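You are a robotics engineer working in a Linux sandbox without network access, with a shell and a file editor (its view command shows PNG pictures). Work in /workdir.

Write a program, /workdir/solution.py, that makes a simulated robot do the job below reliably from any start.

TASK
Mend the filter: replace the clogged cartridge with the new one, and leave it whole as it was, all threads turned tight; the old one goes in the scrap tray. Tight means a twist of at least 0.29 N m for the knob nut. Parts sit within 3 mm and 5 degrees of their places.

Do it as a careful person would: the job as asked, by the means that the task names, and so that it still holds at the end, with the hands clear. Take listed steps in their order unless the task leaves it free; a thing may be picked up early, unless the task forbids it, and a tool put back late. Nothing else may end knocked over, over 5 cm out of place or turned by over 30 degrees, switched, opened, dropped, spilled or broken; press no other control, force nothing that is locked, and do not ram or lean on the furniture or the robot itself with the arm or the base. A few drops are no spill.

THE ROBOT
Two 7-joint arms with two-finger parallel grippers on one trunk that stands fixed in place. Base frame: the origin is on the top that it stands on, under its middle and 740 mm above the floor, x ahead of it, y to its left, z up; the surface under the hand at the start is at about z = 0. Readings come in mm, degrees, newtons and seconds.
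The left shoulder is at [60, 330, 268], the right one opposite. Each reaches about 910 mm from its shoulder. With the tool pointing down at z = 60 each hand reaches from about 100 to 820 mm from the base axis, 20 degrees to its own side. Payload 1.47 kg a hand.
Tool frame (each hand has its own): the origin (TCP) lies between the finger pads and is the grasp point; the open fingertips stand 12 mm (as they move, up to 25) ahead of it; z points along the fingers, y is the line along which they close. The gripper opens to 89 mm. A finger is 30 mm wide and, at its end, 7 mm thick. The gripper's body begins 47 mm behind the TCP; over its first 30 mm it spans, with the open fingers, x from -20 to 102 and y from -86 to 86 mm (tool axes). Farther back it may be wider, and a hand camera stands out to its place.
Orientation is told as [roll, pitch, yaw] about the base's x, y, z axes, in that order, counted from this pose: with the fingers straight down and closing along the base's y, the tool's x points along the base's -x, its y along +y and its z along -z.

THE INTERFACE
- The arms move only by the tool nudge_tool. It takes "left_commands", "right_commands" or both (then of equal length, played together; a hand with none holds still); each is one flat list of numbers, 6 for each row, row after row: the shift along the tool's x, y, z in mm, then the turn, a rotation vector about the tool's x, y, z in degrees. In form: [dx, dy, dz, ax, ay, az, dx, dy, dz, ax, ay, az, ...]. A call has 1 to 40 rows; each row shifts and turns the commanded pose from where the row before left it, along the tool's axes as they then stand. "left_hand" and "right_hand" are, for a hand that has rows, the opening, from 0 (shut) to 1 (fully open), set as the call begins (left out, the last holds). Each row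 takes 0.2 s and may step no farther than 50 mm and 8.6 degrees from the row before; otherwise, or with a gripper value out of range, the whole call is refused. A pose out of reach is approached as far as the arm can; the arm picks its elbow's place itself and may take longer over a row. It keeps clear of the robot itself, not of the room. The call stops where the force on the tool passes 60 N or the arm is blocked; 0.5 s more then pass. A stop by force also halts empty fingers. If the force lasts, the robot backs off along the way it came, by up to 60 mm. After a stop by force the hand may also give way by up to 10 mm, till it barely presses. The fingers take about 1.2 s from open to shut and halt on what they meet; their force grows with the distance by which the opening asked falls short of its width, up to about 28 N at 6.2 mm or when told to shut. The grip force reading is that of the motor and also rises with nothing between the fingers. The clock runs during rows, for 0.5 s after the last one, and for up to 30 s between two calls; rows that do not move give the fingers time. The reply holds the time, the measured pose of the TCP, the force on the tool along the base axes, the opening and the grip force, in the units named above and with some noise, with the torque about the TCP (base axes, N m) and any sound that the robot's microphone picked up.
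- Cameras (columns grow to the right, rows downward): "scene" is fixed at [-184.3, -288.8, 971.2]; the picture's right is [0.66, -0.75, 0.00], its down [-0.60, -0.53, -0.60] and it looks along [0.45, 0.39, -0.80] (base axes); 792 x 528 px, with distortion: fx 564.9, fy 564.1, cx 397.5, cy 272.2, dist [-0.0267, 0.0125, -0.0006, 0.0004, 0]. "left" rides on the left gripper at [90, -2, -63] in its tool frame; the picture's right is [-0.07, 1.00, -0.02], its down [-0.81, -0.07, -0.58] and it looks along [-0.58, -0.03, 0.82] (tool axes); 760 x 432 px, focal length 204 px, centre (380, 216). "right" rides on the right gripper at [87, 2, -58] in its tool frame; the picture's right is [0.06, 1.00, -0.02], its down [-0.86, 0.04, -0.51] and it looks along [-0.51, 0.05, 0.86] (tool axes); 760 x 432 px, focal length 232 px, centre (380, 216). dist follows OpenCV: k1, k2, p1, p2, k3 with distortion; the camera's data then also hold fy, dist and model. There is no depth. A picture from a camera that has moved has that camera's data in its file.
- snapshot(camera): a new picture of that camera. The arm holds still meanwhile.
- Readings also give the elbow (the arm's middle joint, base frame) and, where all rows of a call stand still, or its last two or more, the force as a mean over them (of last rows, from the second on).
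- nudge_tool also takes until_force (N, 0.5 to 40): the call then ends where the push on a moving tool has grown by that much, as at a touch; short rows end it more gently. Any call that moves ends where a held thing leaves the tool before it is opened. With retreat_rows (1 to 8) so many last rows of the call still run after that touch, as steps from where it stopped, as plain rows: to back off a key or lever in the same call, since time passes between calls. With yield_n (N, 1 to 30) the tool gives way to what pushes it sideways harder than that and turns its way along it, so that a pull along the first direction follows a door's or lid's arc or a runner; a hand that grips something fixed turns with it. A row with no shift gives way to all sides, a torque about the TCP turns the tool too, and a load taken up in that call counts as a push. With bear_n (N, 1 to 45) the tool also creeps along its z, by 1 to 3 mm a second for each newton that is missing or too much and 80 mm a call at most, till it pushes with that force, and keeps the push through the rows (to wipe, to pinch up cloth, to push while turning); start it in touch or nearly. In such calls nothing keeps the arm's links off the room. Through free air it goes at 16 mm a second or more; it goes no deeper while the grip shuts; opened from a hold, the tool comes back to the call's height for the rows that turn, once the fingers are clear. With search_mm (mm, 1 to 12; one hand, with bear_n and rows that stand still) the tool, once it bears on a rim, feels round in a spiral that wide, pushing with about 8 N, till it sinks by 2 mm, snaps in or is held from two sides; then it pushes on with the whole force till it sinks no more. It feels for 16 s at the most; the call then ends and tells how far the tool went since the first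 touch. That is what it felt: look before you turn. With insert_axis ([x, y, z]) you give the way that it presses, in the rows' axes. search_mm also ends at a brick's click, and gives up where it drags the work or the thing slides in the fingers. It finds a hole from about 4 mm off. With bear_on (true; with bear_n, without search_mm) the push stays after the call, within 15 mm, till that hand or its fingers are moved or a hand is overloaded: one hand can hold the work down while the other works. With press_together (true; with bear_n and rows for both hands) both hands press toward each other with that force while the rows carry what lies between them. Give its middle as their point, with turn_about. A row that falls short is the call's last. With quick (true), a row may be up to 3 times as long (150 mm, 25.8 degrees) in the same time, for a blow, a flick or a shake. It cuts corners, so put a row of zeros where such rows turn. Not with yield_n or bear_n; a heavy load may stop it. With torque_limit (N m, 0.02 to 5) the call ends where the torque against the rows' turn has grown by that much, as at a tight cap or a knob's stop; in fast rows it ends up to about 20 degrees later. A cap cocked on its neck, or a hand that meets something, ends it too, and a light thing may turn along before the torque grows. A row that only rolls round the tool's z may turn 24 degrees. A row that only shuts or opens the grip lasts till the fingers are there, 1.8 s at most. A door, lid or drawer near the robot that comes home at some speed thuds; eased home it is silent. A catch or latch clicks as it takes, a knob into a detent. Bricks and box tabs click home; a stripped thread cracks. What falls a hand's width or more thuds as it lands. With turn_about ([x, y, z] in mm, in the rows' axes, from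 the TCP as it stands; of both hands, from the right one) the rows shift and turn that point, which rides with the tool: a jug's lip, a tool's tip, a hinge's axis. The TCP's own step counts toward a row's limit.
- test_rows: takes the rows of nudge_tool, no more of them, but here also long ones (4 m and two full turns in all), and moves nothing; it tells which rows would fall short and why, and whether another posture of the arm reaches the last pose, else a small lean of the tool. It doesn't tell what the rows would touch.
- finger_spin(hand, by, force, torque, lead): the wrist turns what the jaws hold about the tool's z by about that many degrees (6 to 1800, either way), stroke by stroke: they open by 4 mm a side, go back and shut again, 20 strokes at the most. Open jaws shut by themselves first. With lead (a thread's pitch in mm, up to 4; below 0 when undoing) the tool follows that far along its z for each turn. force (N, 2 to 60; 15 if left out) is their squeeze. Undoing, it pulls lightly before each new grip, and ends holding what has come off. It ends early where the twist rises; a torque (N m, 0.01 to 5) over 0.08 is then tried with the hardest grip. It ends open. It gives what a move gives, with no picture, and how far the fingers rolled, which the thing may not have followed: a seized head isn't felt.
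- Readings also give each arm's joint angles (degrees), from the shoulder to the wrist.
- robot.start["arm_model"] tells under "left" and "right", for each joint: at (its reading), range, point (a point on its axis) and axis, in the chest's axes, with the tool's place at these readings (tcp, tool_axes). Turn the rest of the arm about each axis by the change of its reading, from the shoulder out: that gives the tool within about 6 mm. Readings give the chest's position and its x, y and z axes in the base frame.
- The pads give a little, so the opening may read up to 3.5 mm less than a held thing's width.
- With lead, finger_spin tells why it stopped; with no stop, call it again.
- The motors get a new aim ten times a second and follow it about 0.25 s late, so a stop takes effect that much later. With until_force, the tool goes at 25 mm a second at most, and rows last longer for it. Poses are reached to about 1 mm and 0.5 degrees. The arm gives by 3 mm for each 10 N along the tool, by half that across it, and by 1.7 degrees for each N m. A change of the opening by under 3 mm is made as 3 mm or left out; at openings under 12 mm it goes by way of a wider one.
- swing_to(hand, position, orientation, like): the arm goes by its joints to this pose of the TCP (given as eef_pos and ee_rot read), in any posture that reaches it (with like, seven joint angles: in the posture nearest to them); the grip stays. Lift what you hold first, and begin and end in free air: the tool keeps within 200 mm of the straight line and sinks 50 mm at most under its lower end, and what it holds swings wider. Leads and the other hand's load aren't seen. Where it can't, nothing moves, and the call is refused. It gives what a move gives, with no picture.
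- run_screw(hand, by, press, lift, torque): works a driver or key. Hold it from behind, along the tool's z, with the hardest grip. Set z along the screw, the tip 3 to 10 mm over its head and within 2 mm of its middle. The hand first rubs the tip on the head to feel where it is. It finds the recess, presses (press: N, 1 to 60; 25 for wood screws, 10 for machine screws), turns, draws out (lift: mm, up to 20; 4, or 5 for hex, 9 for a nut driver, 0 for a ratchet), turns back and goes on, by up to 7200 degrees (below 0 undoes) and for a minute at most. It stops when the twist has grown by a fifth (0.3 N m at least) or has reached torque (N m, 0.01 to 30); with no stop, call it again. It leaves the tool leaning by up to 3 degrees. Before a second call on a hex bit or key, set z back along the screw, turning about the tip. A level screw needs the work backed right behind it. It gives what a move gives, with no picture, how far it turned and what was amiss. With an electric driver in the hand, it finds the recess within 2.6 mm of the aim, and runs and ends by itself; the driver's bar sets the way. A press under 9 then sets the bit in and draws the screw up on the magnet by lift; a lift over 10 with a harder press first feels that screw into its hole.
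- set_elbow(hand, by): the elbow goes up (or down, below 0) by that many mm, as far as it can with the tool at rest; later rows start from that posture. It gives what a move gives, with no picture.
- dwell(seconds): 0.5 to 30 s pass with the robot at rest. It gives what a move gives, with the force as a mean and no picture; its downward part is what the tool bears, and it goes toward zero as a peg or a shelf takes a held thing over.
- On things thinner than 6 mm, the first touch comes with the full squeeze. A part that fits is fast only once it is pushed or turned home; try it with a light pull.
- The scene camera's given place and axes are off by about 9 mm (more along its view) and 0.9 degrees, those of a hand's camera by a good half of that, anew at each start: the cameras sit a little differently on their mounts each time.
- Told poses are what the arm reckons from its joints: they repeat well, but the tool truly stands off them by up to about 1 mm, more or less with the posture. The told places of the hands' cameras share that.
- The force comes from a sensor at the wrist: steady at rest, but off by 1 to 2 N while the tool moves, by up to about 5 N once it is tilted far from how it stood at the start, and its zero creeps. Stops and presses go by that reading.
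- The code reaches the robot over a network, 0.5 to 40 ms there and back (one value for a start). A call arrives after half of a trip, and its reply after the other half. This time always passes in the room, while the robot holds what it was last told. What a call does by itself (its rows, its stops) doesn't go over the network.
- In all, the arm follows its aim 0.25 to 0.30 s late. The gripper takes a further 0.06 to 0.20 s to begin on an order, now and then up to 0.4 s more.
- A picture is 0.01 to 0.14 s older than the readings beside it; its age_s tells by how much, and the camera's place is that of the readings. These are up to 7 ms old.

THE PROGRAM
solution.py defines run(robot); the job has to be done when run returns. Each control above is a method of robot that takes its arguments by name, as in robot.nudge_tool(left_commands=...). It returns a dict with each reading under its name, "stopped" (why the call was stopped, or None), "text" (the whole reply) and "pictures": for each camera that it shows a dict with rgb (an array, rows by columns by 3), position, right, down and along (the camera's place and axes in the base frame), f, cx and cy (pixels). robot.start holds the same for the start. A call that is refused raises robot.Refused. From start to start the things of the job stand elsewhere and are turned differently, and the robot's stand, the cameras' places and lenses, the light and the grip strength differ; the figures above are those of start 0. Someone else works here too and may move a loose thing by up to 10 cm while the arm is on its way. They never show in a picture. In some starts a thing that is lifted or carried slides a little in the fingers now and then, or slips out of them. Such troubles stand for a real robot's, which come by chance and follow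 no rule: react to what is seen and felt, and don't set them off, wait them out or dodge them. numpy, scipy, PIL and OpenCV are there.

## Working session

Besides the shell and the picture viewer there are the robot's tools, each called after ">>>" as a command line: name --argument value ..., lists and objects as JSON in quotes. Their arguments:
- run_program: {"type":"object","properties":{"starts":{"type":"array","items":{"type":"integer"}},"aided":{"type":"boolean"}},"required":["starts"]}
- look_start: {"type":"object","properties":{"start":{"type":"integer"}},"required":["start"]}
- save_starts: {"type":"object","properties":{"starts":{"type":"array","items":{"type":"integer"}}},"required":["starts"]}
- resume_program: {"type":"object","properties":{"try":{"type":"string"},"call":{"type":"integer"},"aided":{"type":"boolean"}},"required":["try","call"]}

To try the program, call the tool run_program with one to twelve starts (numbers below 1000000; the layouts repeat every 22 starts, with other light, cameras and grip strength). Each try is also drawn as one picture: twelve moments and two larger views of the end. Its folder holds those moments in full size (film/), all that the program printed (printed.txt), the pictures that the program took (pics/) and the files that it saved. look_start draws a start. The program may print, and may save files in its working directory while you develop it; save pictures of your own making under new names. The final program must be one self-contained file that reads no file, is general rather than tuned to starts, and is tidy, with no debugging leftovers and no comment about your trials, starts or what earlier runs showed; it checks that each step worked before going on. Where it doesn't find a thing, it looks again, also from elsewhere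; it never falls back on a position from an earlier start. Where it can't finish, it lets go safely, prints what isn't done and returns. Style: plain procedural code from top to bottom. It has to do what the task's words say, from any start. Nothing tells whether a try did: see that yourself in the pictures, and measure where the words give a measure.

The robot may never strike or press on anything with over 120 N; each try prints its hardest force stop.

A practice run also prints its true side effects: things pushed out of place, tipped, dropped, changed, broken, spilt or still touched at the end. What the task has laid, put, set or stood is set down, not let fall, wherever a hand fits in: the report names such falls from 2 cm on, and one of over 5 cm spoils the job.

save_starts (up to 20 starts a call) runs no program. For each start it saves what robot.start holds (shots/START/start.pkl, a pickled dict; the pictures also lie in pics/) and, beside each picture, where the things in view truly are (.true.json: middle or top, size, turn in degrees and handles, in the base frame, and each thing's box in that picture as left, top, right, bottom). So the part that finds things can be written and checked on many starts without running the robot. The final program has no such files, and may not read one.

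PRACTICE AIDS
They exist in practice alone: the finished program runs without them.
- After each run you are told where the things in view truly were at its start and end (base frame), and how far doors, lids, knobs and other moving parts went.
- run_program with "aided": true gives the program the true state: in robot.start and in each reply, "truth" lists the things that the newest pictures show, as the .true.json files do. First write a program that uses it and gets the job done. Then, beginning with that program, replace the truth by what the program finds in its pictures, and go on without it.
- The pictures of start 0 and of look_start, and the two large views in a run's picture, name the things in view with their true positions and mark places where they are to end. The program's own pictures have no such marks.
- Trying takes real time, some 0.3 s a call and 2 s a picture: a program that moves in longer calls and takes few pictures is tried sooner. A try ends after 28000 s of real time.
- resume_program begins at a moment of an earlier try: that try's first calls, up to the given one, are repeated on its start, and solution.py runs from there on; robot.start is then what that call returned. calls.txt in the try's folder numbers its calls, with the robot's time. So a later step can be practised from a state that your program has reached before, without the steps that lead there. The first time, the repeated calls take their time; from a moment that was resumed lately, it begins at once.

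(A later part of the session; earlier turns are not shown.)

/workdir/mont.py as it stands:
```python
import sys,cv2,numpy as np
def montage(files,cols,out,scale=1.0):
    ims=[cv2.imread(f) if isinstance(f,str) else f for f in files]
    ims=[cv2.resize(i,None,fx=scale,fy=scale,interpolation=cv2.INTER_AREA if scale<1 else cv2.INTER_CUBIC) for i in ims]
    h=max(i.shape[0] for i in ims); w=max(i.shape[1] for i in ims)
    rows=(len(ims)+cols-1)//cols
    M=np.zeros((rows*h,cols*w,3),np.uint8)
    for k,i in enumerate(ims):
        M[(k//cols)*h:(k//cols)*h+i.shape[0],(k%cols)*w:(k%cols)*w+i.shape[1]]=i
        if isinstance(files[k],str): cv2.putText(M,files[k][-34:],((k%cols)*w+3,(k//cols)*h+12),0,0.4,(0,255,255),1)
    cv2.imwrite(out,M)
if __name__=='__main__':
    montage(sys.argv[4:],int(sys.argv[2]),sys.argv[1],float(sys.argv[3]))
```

View /workdir/view/a.png

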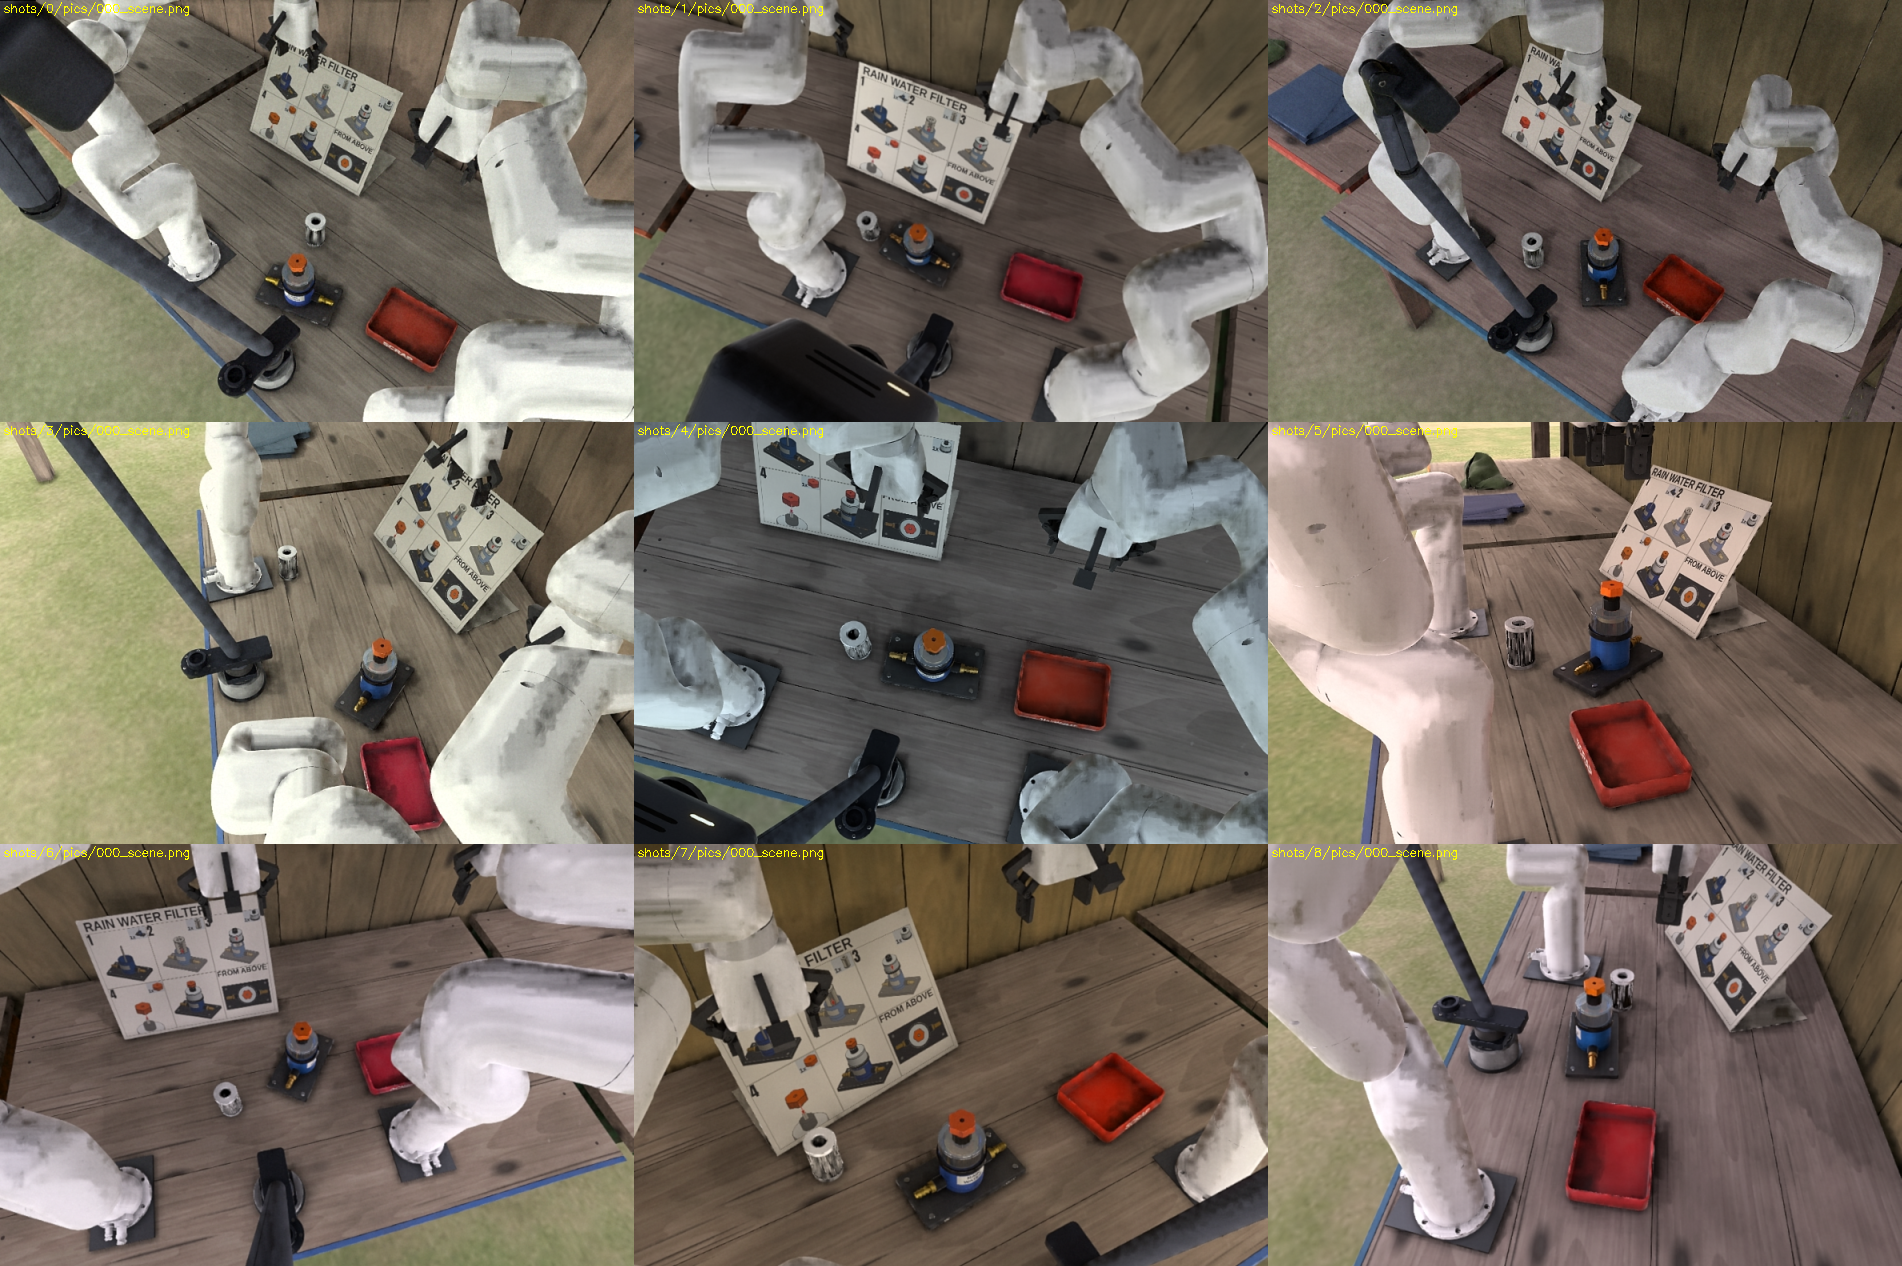

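View /workdir/view/b.png

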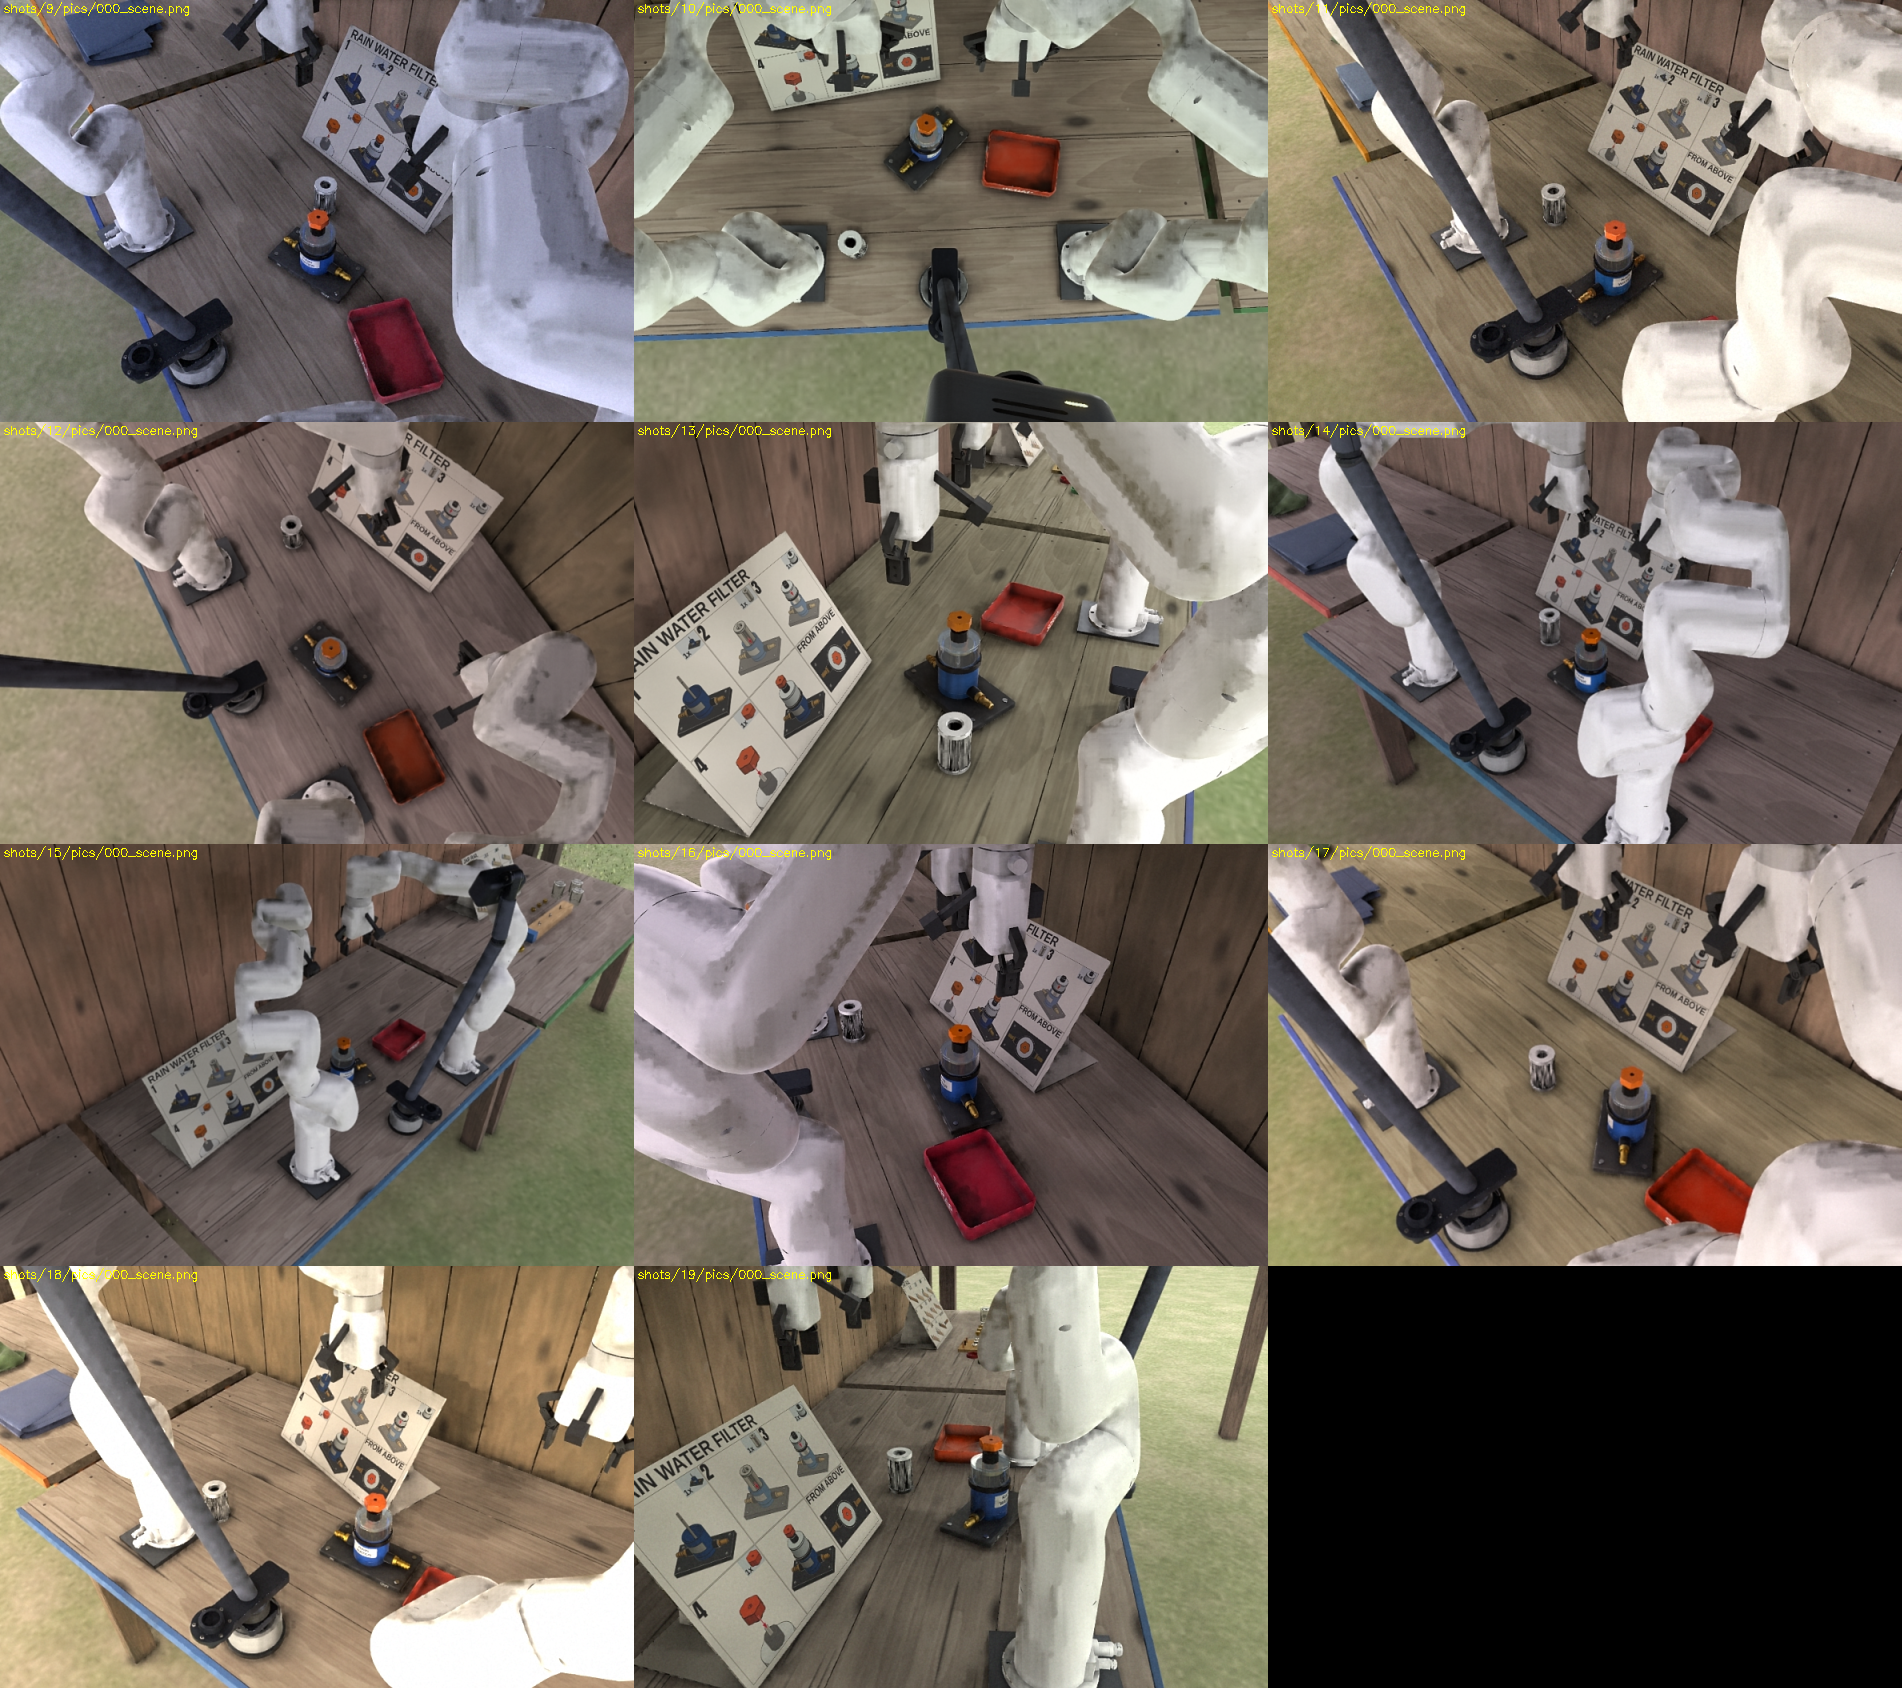

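```bash
cd /workdir && python3 -c "
import json,pickle,cv2,numpy as np
from mont import montage
ims=[]
for i in [5,7,13,16,17,19,27,29,35,38,39,20]:
    t=json.load(open(f'shots/{i}/pics/000_scene.true.json'))
    o=[o for o in t['things'] if o['name']=='filter cover'][0]
    b=o['box'];cx=(b[0]+b[2])//2;cy=(b[1]+b[3])//2+20
    im=cv2.imread(f'shots/{i}/pics/000_scene.png')[cy-80:cy+80,cx-70:cx+70]
    ims.append(im)
montage(ims,4,'view/a.png',3.2)
for i in range(20,40):
    t=json.load(open(f'shots/{i}/pics/000_scene.true.json'))
    s=pickle.load(open(f'shots/{i}/start.pkl','rb'))
    print(i, s['pictures']['scene']['position'], s['left_eef_pos'], s['right_eef_pos'])
    for o in t['things']: 
        if o['name'] not in('tray','clogged cartridge'): print('   ',o['name'],o.get('centre'),o['size'],o['yaw'],o.get('tilt'),o.get('foot_top_z'))
"
```

```text
20 [-429.7 -491.7  775.4] [463.4, 0.9, 347.6] [327.0, -330.0, 356.8]
    filter housing [215.0, -62.0, 71.0] [201.0, 111.0, 161.0] -140.0 0 [-9.0, 151.0]
    new cartridge [213.0, 193.0, 35.0] [54.0, 54.0, 88.0] -79.0 0 [-9.0, 79.0]
    filter cover [215.0, -62.0, 102.0] [83.0, 83.0, 69.0] -140.0 0 [67.0, 136.0]
    knob nut [215.0, -62.0, 148.0] [44.0, 44.0, 24.0] -140.0 0 [136.0, 160.0]
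    leaflet [570.0, 108.0, 123.0] [420.0, 193.0, 265.0] -112.0 0 [-9.0, 256.0]
    scrap tray [207.0, -379.0, 9.0] [180.0, 134.0, 37.0] -92.0 0 [-9.0, 27.0]
21 [ -71.6  -56.7 1040.7] [374.8, 271.9, 309.7] [383.2, -79.2, 377.8]
    filter housing [245.0, 47.0, 72.0] [189.0, 104.0, 151.0] -167.0 0 [-4.0, 148.0]
    new cartridge [217.0, 301.0, 38.0] [51.0, 51.0, 83.0] 16.0 0 [-4.0, 79.0]
    filter cover [245.0, 47.0, 101.0] [78.0, 78.0, 65.0] -167.0 0 [68.0, 133.0]
    knob nut [245.0, 47.0, 145.0] [42.0, 42.0, 23.0] -167.0 0 [133.0, 156.0]
    leaflet [569.0, 146.0, 129.0] [420.0, 193.0, 265.0] -94.0 0 [-4.0, 262.0]
    scrap tray [241.0, -214.0, 14.0] [158.0, 134.0, 36.0] -90.0 0 [-4.0, 32.0]
22 [ -97.3  154.8 1111. ] [361.8, 289.0, 322.5] [383.8, -72.7, 417.1]
    filter housing [163.0, 69.0, 74.0] [186.0, 102.0, 149.0] -71.0 0 [0.0, 148.0]
    new cartridge [308.0, 149.0, 41.0] [50.0, 50.0, 82.0] -78.0 0 [0.0, 82.0]
    filter cover [163.0, 69.0, 102.0] [77.0, 77.0, 64.0] -71.0 0 [70.0, 135.0]
    knob nut [163.0, 69.0, 146.0] [41.0, 41.0, 22.0] 73.0 0 [135.0, 157.0]
    leaflet [579.0, 371.0, 132.0] [420.0, 193.0, 265.0] -87.0 0 [0.0, 265.0]
    scrap tray [266.0, -178.0, 17.0] [169.0, 127.0, 35.0] -82.0 0 [0.0, 35.0]
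23 [-95.9  -2.4 772.9] [414.7, 467.9, 408.8] [462.9, 13.0, 351.6]
    filter housing [213.0, 128.0, 73.0] [187.0, 103.0, 150.0] -94.0 0 [-2.0, 148.0]
    new cartridge [212.0, 271.0, 39.0] [51.0, 51.0, 82.0] 93.0 0 [-2.0, 80.0]
    filter cover [213.0, 128.0, 101.0] [78.0, 78.0, 65.0] -94.0 0 [69.0, 133.0]
    knob nut [213.0, 128.0, 146.0] [41.0, 41.0, 22.0] 55.0 0 [135.0, 158.0]
    leaflet [456.0, 217.0, 130.0] [420.0, 193.0, 265.0] -91.0 0 [-2.0, 263.0]
    scrap tray [260.0, -184.0, 15.0] [179.0, 120.0, 34.0] -85.0 0 [-2.0, 31.0]
24 [-273.3 -514.9 1270. ] [367.8, 133.4, 416.6] [397.5, -235.6, 324.4]
    filter housing [242.0, -23.0, 69.0] [199.0, 109.0, 159.0] -138.0 0 [-10.0, 149.0]
    new cartridge [161.0, 140.0, 34.0] [54.0, 54.0, 87.0] -130.0 0 [-10.0, 77.0]
    filter cover [242.0, -23.0, 100.0] [82.0, 82.0, 68.0] -138.0 0 [65.0, 134.0]
    knob nut [242.0, -23.0, 147.0] [44.0, 44.0, 24.0] -56.0 0 [135.0, 159.0]
    scrap tray [323.0, -219.0, 9.0] [170.0, 126.0, 37.0] -92.0 0 [-10.0, 27.0]
    leaflet [532.0, 331.0, 123.0] [420.0, 193.0, 265.0] -93.0 0 [-10.0, 255.0]
25 [  68.2 -122.  1113.8] [462.8, 0.7, 375.8] [374.8, -271.6, 315.4]
    filter housing [280.0, -111.0, 69.0] [187.0, 103.0, 150.0] -142.0 0 [-6.0, 144.0]
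    new cartridge [194.0, 305.0, 35.0] [51.0, 51.0, 82.0] 58.0 0 [-6.0, 76.0]
    filter cover [280.0, -111.0, 98.0] [78.0, 78.0, 65.0] -142.0 0 [65.0, 130.0]
    knob nut [280.0, -111.0, 143.0] [41.0, 41.0, 22.0] 80.0 0 [132.0, 154.0]
    scrap tray [236.0, -335.0, 13.0] [169.0, 121.0, 38.0] -99.0 0 [-6.0, 32.0]
    leaflet [599.0, 190.0, 127.0] [420.0, 193.0, 265.0] -83.0 0 [-6.0, 259.0]
26 [-141.5 -498.6  887.3] [383.6, 77.4, 409.1] [311.2, -237.0, 410.2]
    filter housing [249.0, -29.0, 70.0] [199.0, 109.0, 159.0] -83.0 0 [-10.0, 149.0]
    new cartridge [238.0, 133.0, 34.0] [54.0, 54.0, 87.0] 18.0 0 [-10.0, 78.0]
    filter cover [249.0, -29.0, 100.0] [82.0, 82.0, 68.0] -83.0 0 [66.0, 134.0]
    knob nut [249.0, -29.0, 147.0] [44.0, 44.0, 24.0] 89.0 0 [135.0, 159.0]
    leaflet [561.0, 252.0, 123.0] [420.0, 193.0, 265.0] -85.0 0 [-10.0, 256.0]
    scrap tray [281.0, -292.0, 7.0] [177.0, 134.0, 33.0] -83.0 0 [-10.0, 23.0]
27 [-90.9  -8.2 777.2] [321.7, 223.3, 393.8] [316.7, -48.2, 419.6]
    filter housing [348.0, 95.0, 74.0] [192.0, 106.0, 154.0] -147.0 0 [-2.0, 151.0]
    new cartridge [191.0, 145.0, 40.0] [52.0, 52.0, 84.0] -68.0 0 [-2.0, 82.0]
    filter cover [348.0, 95.0, 104.0] [80.0, 80.0, 66.0] -147.0 0 [71.0, 137.0]
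    knob nut [348.0, 95.0, 149.0] [42.0, 42.0, 23.0] -172.0 0 [138.0, 161.0]
    scrap tray [302.0, -153.0, 15.0] [173.0, 125.0, 35.0] -87.0 0 [-2.0, 33.0]
    leaflet [592.0, 377.0, 130.0] [420.0, 193.0, 265.0] -77.0 0 [-2.0, 263.0]
28 [ -76.9  -53.9 1075.3] [462.8, -10.6, 321.3] [403.0, -465.4, 351.8]
    filter housing [301.0, -112.0, 71.0] [190.0, 104.0, 152.0] -35.0 0 [-5.0, 147.0]
    new cartridge [222.0, 76.0, 36.0] [51.0, 51.0, 84.0] -3.0 0 [-5.0, 78.0]
    filter cover [301.0, -112.0, 100.0] [79.0, 79.0, 66.0] -35.0 0 [67.0, 132.0]
    knob nut [301.0, -112.0, 144.0] [42.0, 42.0, 23.0] -35.0 0 [132.0, 155.0]
    leaflet [565.0, 128.0, 127.0] [420.0, 193.0, 265.0] -90.0 0 [-5.0, 260.0]
    scrap tray [251.0, -337.0, 11.0] [158.0, 140.0, 33.0] -88.0 0 [-5.0, 28.0]
29 [-49.4 391.4 862.4] [405.8, 223.9, 404.9] [375.6, -110.5, 388.6]
    filter housing [265.0, 54.0, 78.0] [198.0, 109.0, 158.0] -85.0 0 [-1.0, 157.0]
    new cartridge [389.0, 252.0, 42.0] [53.0, 53.0, 87.0] 170.0 0 [-1.0, 86.0]
    filter cover [265.0, 54.0, 108.0] [82.0, 82.0, 68.0] -85.0 0 [74.0, 142.0]
    knob nut [265.0, 54.0, 154.0] [44.0, 44.0, 24.0] -85.0 0 [142.0, 166.0]
    leaflet [591.0, 139.0, 131.0] [420.0, 193.0, 265.0] -78.0 0 [-1.0, 264.0]
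    scrap tray [278.0, -274.0, 16.0] [161.0, 134.0, 34.0] -80.0 0 [-1.0, 33.0]
30 [-273.5  391.6  909.6] [334.1, 320.8, 391.8] [381.0, -90.6, 369.1]
    filter housing [191.0, 73.0, 71.0] [190.0, 105.0, 152.0] -79.0 0 [-5.0, 147.0]
    new cartridge [222.0, 220.0, 37.0] [51.0, 51.0, 84.0] 20.0 0 [-5.0, 79.0]
    filter cover [191.0, 73.0, 100.0] [79.0, 79.0, 66.0] -79.0 0 [67.0, 133.0]
    knob nut [191.0, 73.0, 146.0] [42.0, 42.0, 23.0] 54.0 0 [134.0, 157.0]
    leaflet [464.0, 414.0, 127.0] [420.0, 193.0, 265.0] -64.0 0 [-5.0, 260.0]
    scrap tray [285.0, -188.0, 13.0] [181.0, 130.0, 37.0] -86.0 0 [-5.0, 32.0]
31 [  48.5   -6.  1021.4] [398.1, 236.2, 303.4] [377.6, -102.8, 327.1]
    filter housing [302.0, 32.0, 68.0] [185.0, 102.0, 148.0] -75.0 0 [-6.0, 142.0]
    new cartridge [414.0, 144.0, 35.0] [50.0, 50.0, 81.0] 95.0 0 [-6.0, 75.0]
    filter cover [302.0, 32.0, 96.0] [77.0, 77.0, 64.0] -75.0 0 [64.0, 128.0]
    knob nut [302.0, 32.0, 140.0] [41.0, 41.0, 22.0] -115.0 0 [129.0, 151.0]
    leaflet [627.0, 164.0, 127.0] [420.0, 193.0, 265.0] -87.0 0 [-6.0, 259.0]
    scrap tray [290.0, -207.0, 12.0] [173.0, 123.0, 37.0] -112.0 0 [-6.0, 31.0]
32 [  17.3  192.2 1072.5] [414.8, 203.5, 409.6] [376.4, -107.5, 329.9]
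    filter housing [325.0, 36.0, 70.0] [191.0, 105.0, 153.0] -43.0 0 [-7.0, 146.0]
    new cartridge [90.0, 198.0, 35.0] [52.0, 52.0, 84.0] -14.0 0 [-7.0, 77.0]
    filter cover [325.0, 36.0, 99.0] [79.0, 79.0, 66.0] -43.0 0 [66.0, 132.0]
    knob nut [325.0, 36.0, 144.0] [42.0, 42.0, 23.0] -108.0 0 [133.0, 156.0]
    scrap tray [283.0, -186.0, 12.0] [168.0, 133.0, 37.0] -100.0 0 [-7.0, 30.0]
    leaflet [559.0, 225.0, 126.0] [420.0, 193.0, 265.0] -79.0 0 [-7.0, 259.0]
33 [ -53.4  141.3 1054.5] [303.5, 248.4, 388.8] [317.4, -46.9, 368.2]
    filter housing [202.0, 42.0, 70.0] [190.0, 104.0, 152.0] 5.0 0 [-6.0, 146.0]
    new cartridge [222.0, 277.0, 36.0] [51.0, 51.0, 83.0] -87.0 0 [-6.0, 77.0]
    filter cover [202.0, 42.0, 99.0] [79.0, 79.0, 65.0] 5.0 0 [66.0, 131.0]
    knob nut [202.0, 42.0, 145.0] [42.0, 42.0, 23.0] -5.0 0 [134.0, 156.0]
    leaflet [545.0, 238.0, 127.0] [420.0, 193.0, 265.0] -87.0 0 [-6.0, 259.0]
    scrap tray [210.0, -211.0, 13.0] [166.0, 124.0, 37.0] -104.0 0 [-6.0, 31.0]
34 [ 110.  -767.9  669.4] [380.4, 90.9, 365.2] [351.7, -171.4, 343.6]
    filter housing [222.0, -39.0, 69.0] [194.0, 107.0, 155.0] -76.0 0 [-9.0, 146.0]
    new cartridge [294.0, 302.0, 34.0] [52.0, 52.0, 85.0] -24.0 0 [-9.0, 77.0]
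    filter cover [222.0, -39.0, 98.0] [80.0, 80.0, 67.0] -76.0 0 [65.0, 132.0]
    knob nut [222.0, -39.0, 145.0] [43.0, 43.0, 23.0] 8.0 0 [133.0, 157.0]
    leaflet [554.0, 230.0, 124.0] [420.0, 193.0, 265.0] -70.0 0 [-9.0, 257.0]
    scrap tray [266.0, -310.0, 8.0] [179.0, 126.0, 32.0] -93.0 0 [-9.0, 24.0]
35 [-256.2 -520.   739. ] [363.4, 145.5, 368.9] [356.8, -162.3, 360.2]
    filter housing [336.0, -8.0, 73.0] [198.0, 109.0, 159.0] -34.0 0 [-6.0, 153.0]
    new cartridge [295.0, 159.0, 38.0] [54.0, 54.0, 87.0] 95.0 0 [-6.0, 81.0]
    filter cover [336.0, -8.0, 104.0] [82.0, 82.0, 68.0] -34.0 0 [69.0, 138.0]
    knob nut [336.0, -8.0, 150.0] [44.0, 44.0, 24.0] 92.0 0 [138.0, 162.0]
    leaflet [624.0, 169.0, 127.0] [420.0, 193.0, 265.0] -91.0 0 [-6.0, 259.0]
    scrap tray [262.0, -283.0, 10.0] [180.0, 137.0, 32.0] -101.0 0 [-6.0, 26.0]
36 [-122.6 -333.5  913.8] [353.4, 169.2, 420.6] [356.6, -161.0, 320.2]
    filter housing [291.0, 0.0, 76.0] [204.0, 112.0, 163.0] -93.0 0 [-5.0, 158.0]
    new cartridge [352.0, 202.0, 40.0] [55.0, 55.0, 90.0] 96.0 0 [-5.0, 84.0]
    filter cover [291.0, 0.0, 107.0] [85.0, 85.0, 70.0] -93.0 0 [72.0, 142.0]
    knob nut [291.0, 0.0, 155.0] [45.0, 45.0, 24.0] 130.0 0 [143.0, 168.0]
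    scrap tray [304.0, -220.0, 12.0] [183.0, 128.0, 35.0] -89.0 0 [-5.0, 30.0]
    leaflet [555.0, 172.0, 127.0] [420.0, 193.0, 265.0] -94.0 0 [-5.0, 260.0]
37 [ -603.4 -1012.6  1226.3] [370.2, 126.1, 405.3] [363.9, -144.8, 378.5]
    filter housing [264.0, 20.0, 72.0] [201.0, 111.0, 161.0] -102.0 0 [-9.0, 152.0]
    new cartridge [223.0, 180.0, 36.0] [54.0, 54.0, 89.0] -74.0 0 [-9.0, 80.0]
    filter cover [264.0, 20.0, 103.0] [83.0, 83.0, 69.0] -102.0 0 [68.0, 137.0]
    knob nut [264.0, 20.0, 149.0] [44.0, 44.0, 24.0] -102.0 0 [137.0, 161.0]
    scrap tray [265.0, -259.0, 9.0] [167.0, 122.0, 36.0] -85.0 0 [-9.0, 27.0]
    leaflet [404.0, 395.0, 124.0] [420.0, 193.0, 265.0] -83.0 0 [-9.0, 257.0]
38 [ -37.9   -7.3 1018.4] [365.6, 140.0, 392.4] [352.9, -170.0, 368.2]
    filter housing [357.0, -17.0, 77.0] [199.0, 109.0, 159.0] -86.0 0 [-3.0, 156.0]
    new cartridge [176.0, 252.0, 41.0] [54.0, 54.0, 87.0] 35.0 0 [-3.0, 85.0]
    filter cover [357.0, -17.0, 107.0] [82.0, 82.0, 69.0] -86.0 0 [73.0, 141.0]
    knob nut [357.0, -17.0, 153.0] [44.0, 44.0, 24.0] -86.0 0 [141.0, 165.0]
    leaflet [542.0, 172.0, 130.0] [420.0, 193.0, 265.0] -73.0 0 [-3.0, 262.0]
    scrap tray [318.0, -242.0, 16.0] [174.0, 128.0, 37.0] -81.0 0 [-3.0, 34.0]
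39 [-133.2 -534.5  783.2] [371.3, 125.2, 333.2] [346.0, -183.4, 399.0]
    filter housing [306.0, -35.0, 73.0] [186.0, 102.0, 149.0] -140.0 0 [-1.0, 147.0]
    new cartridge [271.0, 164.0, 39.0] [50.0, 50.0, 82.0] 14.0 0 [-1.0, 80.0]
    filter cover [306.0, -35.0, 101.0] [77.0, 77.0, 64.0] -140.0 0 [69.0, 133.0]
    knob nut [306.0, -35.0, 145.0] [41.0, 41.0, 22.0] -140.0 0 [133.0, 156.0]
    leaflet [588.0, 209.0, 131.0] [420.0, 193.0, 265.0] -88.0 0 [-1.0, 264.0]
    scrap tray [291.0, -239.0, 17.0] [171.0, 135.0, 37.0] -88.0 0 [-1.0, 35.0]
```

View /workdir/view/a.png

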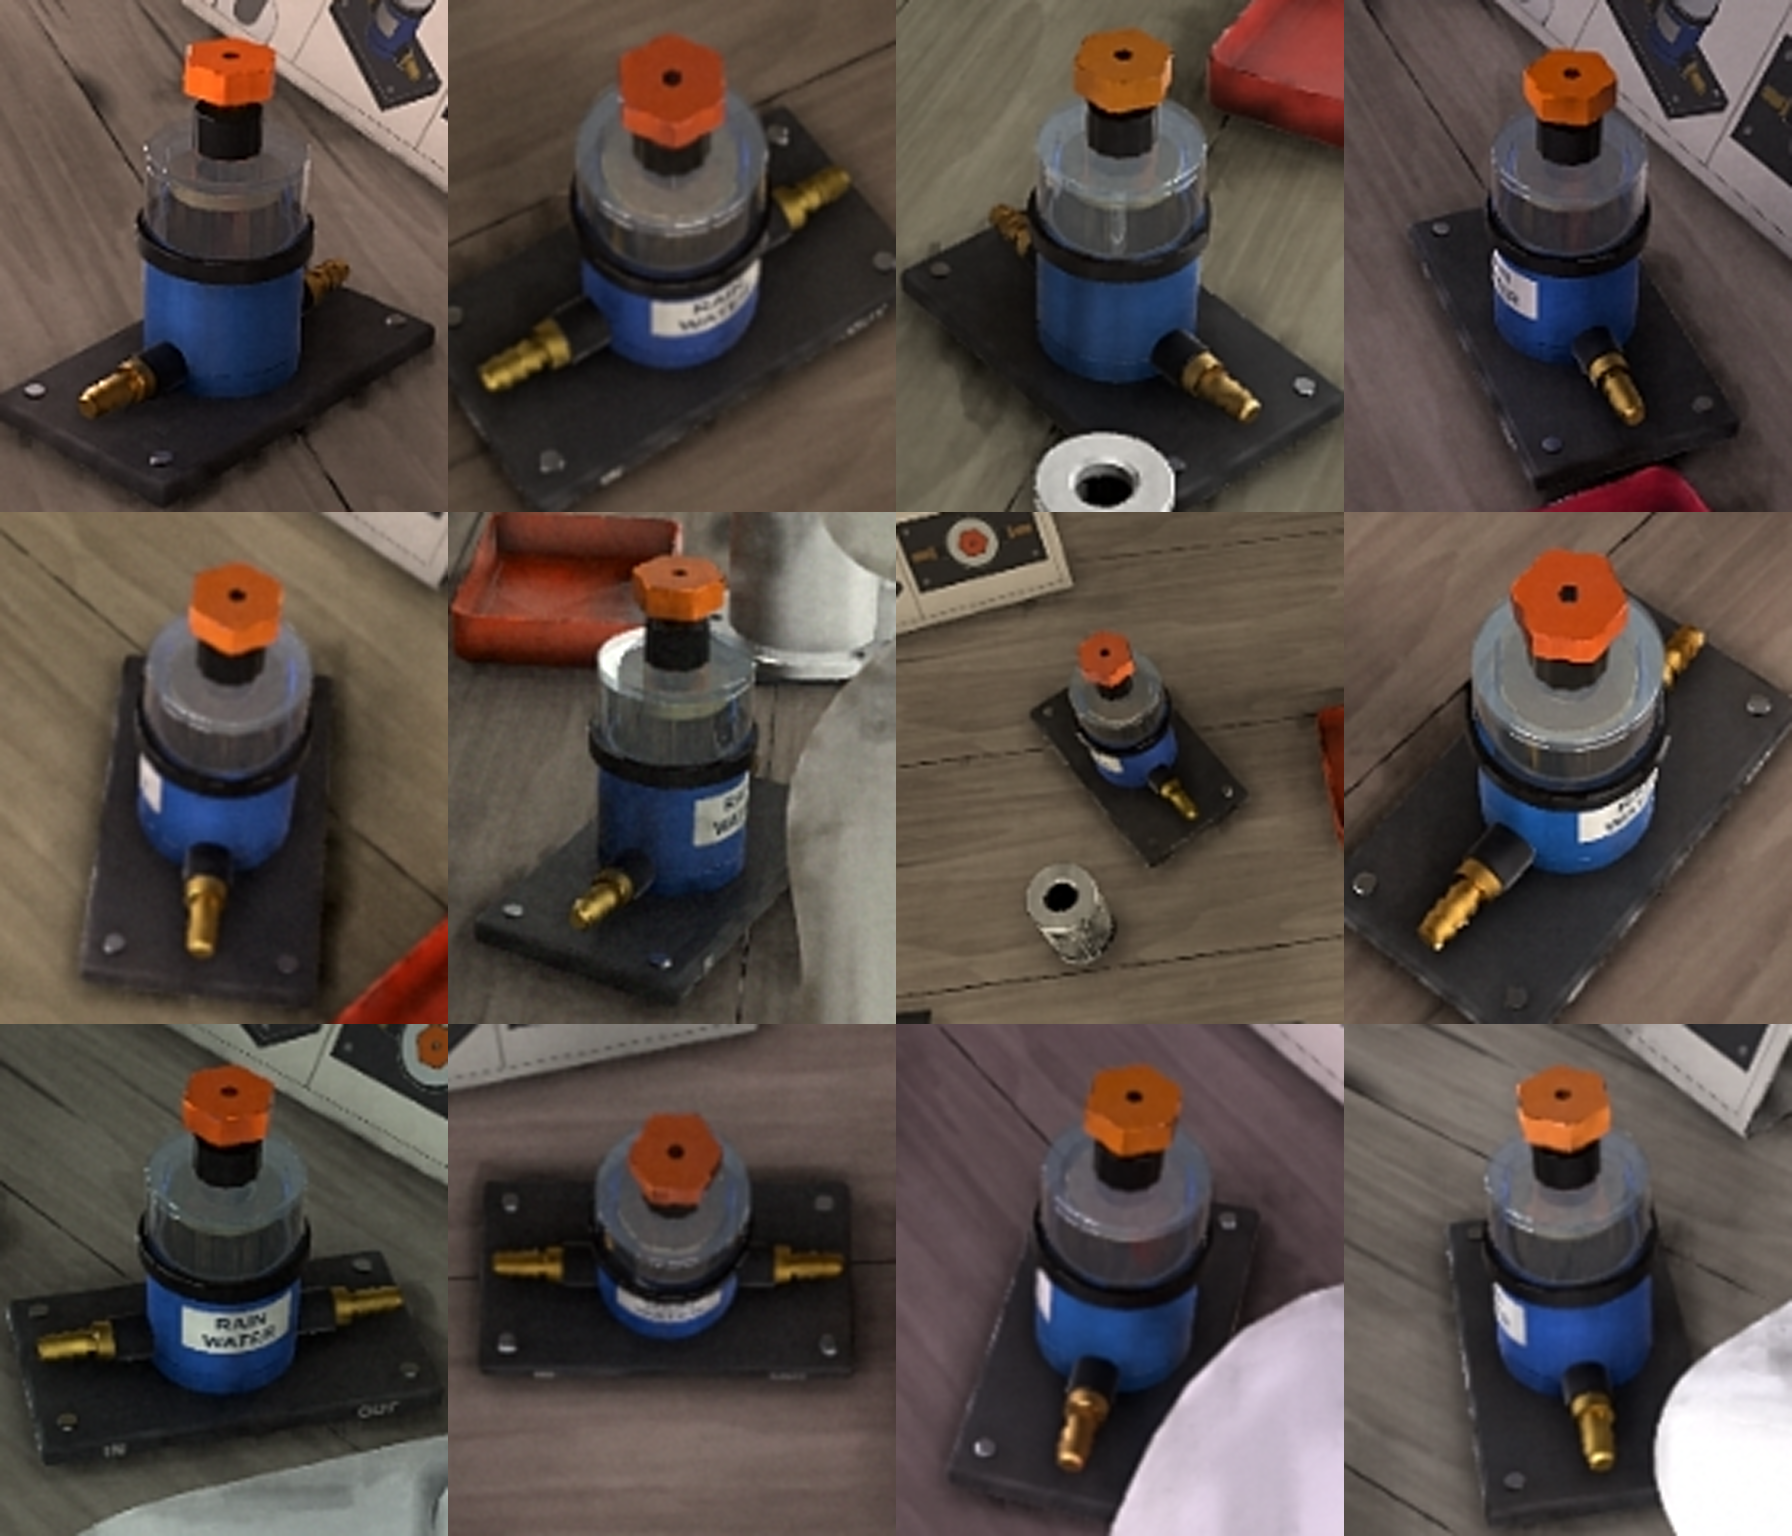

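```bash
cd /workdir && mkdir -p dev && cat > dev/base.py <<'E'
import numpy as np, cv2, pickle
from scipy.spatial.transform import Rotation as Rot
DOWN = np.diag([-1.0, 1.0, -1.0])
S = {}
def rot_of(rpy): return Rot.from_euler('xyz', rpy, degrees=True).as_matrix() @ DOWN
def pose(h): return np.array(S['r'][h+'_eef_pos'], float), rot_of(S['r'][h+'_ee_rot'])
def brief(h, tag=''):
    r = S['r']
    print(tag, 't', r['time_s'], 'pos', r[h+'_eef_pos'], 'rot', r[h+'_ee_rot'], 'F', r[h+'_ft_force'], 'T', r[h+'_wrist_torque'], 'open', r[h+'_opening'], r[h+'_finger_force'], 'q', r[h+'_joint angles'], 'stop', r['stopped'])
    known=('time_s','left_','right_','chest')
    for l in r['text'].split('\n'):
        if not l.startswith(known): print('      |', l)
def call(name, **kw):
    r = getattr(S['robot'], name)(**kw)
    if 'left_eef_pos' in r: S['r'] = r
    return r
def rows_to(p0, R0, p1, R1, step=40.0, turn=8.0):
    rv = Rot.from_matrix(R0.T @ R1).as_rotvec(degrees=True)
    n = int(max(1, np.ceil(np.linalg.norm(p1-p0)/step), np.ceil(np.linalg.norm(rv)/turn)))
    rows = []; R = R0
    for i in range(n):
        rows.append(list(R.T @ (p1-p0)/n) + list(rv/n))
        R = R @ Rot.from_rotvec(rv/n, degrees=True).as_matrix()
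    return rows
def nudge(h, rows, grip=None, **kw):
    if grip is not None: kw[h+'_hand'] = float(np.clip(grip/89.0, 0, 1))
    kw[h+'_commands'] = [float(v) for row in rows for v in row]
    return call('nudge_tool', **kw)
def goto(h, p, R=None, step=40.0, still=0, **kw):
    p0, R0 = pose(h)
    rows = rows_to(p0, R0, np.array(p, float), R0 if R is None else R, step) + [[0]*6]*still
    for i in range(0, len(rows), 40):
        r = nudge(h, rows[i:i+40], **kw)
    return r
def yawR(y): return rot_of([0, 0, y])
def truth(r=None):
    r = r or call('snapshot', camera='scene')
    t = r['truth']
    return {o['name']: o for o in (t['things'] if isinstance(t, dict) else t)}
def show(names, r=None):
    T = truth(r)
    for n in names:
        if n in T: print('   TRUE', n, {k: v for k, v in T[n].items() if k not in ('name', 'box')})
    return T
E
cat > dev/e1.py <<'E'
def run(robot):
    S['robot']=robot; S['r']=robot.start
    T=truth(robot.start)
    h='right'
    c=np.array(T['knob nut']['centre']); 
    r=goto(h,c+[0,0,150],yawR(13)); brief(h,'above'); print(list(r.keys()), list(r['pictures'].keys())); print(r['text'])
    r=call('snapshot',camera=h); print(list(r.keys()), r['text'])
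    r=call('test_rows',right_commands=[0,0,100,0,0,0, 0,0,0,0,0,90, 0,0,0,0,0,-180, 200,0,0,0,0,0]); print(r)
    goto(h,c+[0,0,80]); brief(h); call('snapshot',camera=h)
    goto(h,c+[0,0,40]); brief(h); call('snapshot',camera=h)
    goto(h,c+[0,0,4],grip=60,step=15); brief(h); call('snapshot',camera=h)
    nudge(h,[[0]*6],grip=0); brief(h,'grip'); call('snapshot',camera=h)
    show(['knob nut','filter housing'])
    for k in range(3):
        call('finger_spin',hand=h,by=-180,lead=-3,force=28); brief(h,'spin')
        show(['knob nut','filter housing'])
E
cat dev/base.py dev/e1.py > solution.py
```

```text
(no output)
```

>>> run_program --starts '[0]' --aided true

```text
start 0: the program ran to its end; ended at 66 s after 18 calls; force stops 0; side effects: the hand isn't clear of rf cover; picture: runs/003_start0/film.png
truly, at the start (base frame, mm): filter housing middle [163.0, 69.0, 74.0], turned -71.0 degrees; new cartridge middle [308.0, 149.0, 41.0], turned -78.0 degrees; filter cover middle [163.0, 69.0, 102.0], turned -71.0 degrees; knob nut middle [163.0, 69.0, 146.0], turned 73.0 degrees; clogged cartridge middle [163.0, 69.0, 65.0], turned -71.0 degrees; tray top [266.0, -178.0, 4.0], turned -82.0 degrees; leaflet middle [579.0, 371.0, 132.0], turned -87.0 degrees; scrap tray middle [266.0, -178.0, 17.0], turned -82.0 degrees
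truly, at the end (base frame, mm): filter housing middle [163.0, 69.0, 74.0], turned -71.0 degrees; new cartridge middle [308.0, 149.0, 41.0], turned -78.0 degrees; filter cover middle [163.0, 69.0, 102.0], turned -71.0 degrees; knob nut middle [163.0, 69.0, 148.0], turned -107.0 degrees; clogged cartridge middle [163.0, 69.0, 65.0], turned -71.0 degrees; tray top [266.0, -178.0, 4.0], turned -82.0 degrees; leaflet middle [579.0, 371.0, 132.0], turned -87.0 degrees; scrap tray middle [266.0, -178.0, 17.0], turned -82.0 degrees
 about the tool's z of: [330.0, -50.0]
 t 4.1 pos [163.2, 69.1, 186.2] rot [-0.1, 0.2, 13.0] F [0.1, 0.0, 0.0] T [0.0, 0.01, 0.01] open 88.9 0.0 q [57.2, -8.3, 17.7, 132.7, 3.2, 55.4, -120.0] stop None
      | right joints allow a turn about the tool's z of: [300.0, -50.0]
 t 5.3 pos [163.1, 68.0, 149.1] rot [-0.2, 0.2, 13.0] F [0.0, 0.1, 0.2] T [-0.01, 0.0, -0.01] open 60.1 0.0 q [57.1, -5.1, 18.2, 136.1, 2.2, 49.0, -119.2] stop None
      | right joints allow a turn about the tool's z of: [290.0, -50.0]
grip t 7.2 pos [163.3, 69.1, 149.6] rot [-0.1, 0.2, 13.0] F [-0.1, 0.1, 0.1] T [-0.01, 0.0, 0.01] open 40.5 27.1 q [57.1, -4.9, 18.2, 135.9, 2.2, 48.9, -119.3] stop None
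      | right joints allow a turn about the tool's z of: [290.0, -50.0]
   TRUE knob nut {'centre': [163.0, 69.0, 146.0], 'size': [41.0, 41.0, 22.0], 'yaw': 73.0, 'tilt': 0, 'foot_top_z': [135.0, 157.0]}
   TRUE filter housing {'centre': [163.0, 69.0, 74.0], 'size': [186.0, 102.0, 149.0], 'yaw': -71.0, 'tilt': 0, 'foot_top_z': [0.0, 148.0]}
spin t 26.4 pos [163.6, 69.1, 150.1] rot [-0.1, 0.2, 13.1] F [0.1, -0.1, 0.2] T [0.01, 0.03, 0.0] open 60.1 0.0 q [54.1, -5.0, 21.0, 135.8, 2.6, 49.1, -119.6] stop None
      | fingers rolled: -180.0
      | strokes: 2
   TRUE knob nut {'centre': [163.0, 69.0, 147.0], 'size': [41.0, 41.0, 22.0], 'yaw': -107.0, 'tilt': 0, 'foot_top_z': [136.0, 158.0]}
   TRUE filter housing {'centre': [163.0, 69.0, 74.0], 'size': [186.0, 102.0, 149.0], 'yaw': -71.0, 'tilt': 0, 'foot_top_z': [0.0, 148.0]}
spin t 46.2 pos [163.1, 68.9, 150.8] rot [-0.2, 0.0, 13.2] F [0.1, 0.1, 0.0] T [-0.02, 0.02, 0.0] open 60.1 0.0 q [51.9, -5.3, 23.4, 135.9, 2.6, 49.1, -119.7] stop None
      | fingers rolled: -180.0
      | strokes: 2
   TRUE knob nut {'centre': [163.0, 69.0, 147.0], 'size': [41.0, 41.0, 22.0], 'yaw': 73.0, 'tilt': 0, 'foot_top_z': [136.0, 158.0]}
   TRUE filter housing {'centre': [163.0, 69.0, 74.0], 'size': [186.0, 102.0, 149.0], 'yaw': -71.0, 'tilt': 0, 'foot_top_z': [0.0, 148.0]}
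spin t 66.3 pos [163.7, 69.0, 151.8] rot [0.2, -0.2, 13.1] F [0.1, 0.1, 0.0] T [-0.04, 0.02, -0.01] open 60.1 0.0 q [50.4, -5.7, 24.8, 136.2, 3.1, 48.8, -120.0] stop None
      | fingers rolled: -180.0
      | strokes: 2
   TRUE knob nut {'centre': [163.0, 69.0, 148.0], 'size': [41.0, 41.0, 22.0], 'yaw': -107.0, 'tilt': 0, 'foot_top_z': [137.0, 159.0]}
   TRUE filter housing {'centre': [163.0, 69.0, 74.0], 'size': [186.0, 102.0, 149.0], 'yaw': -71.0, 'tilt': 0, 'foot_top_z': [0.0, 148.0]}
```

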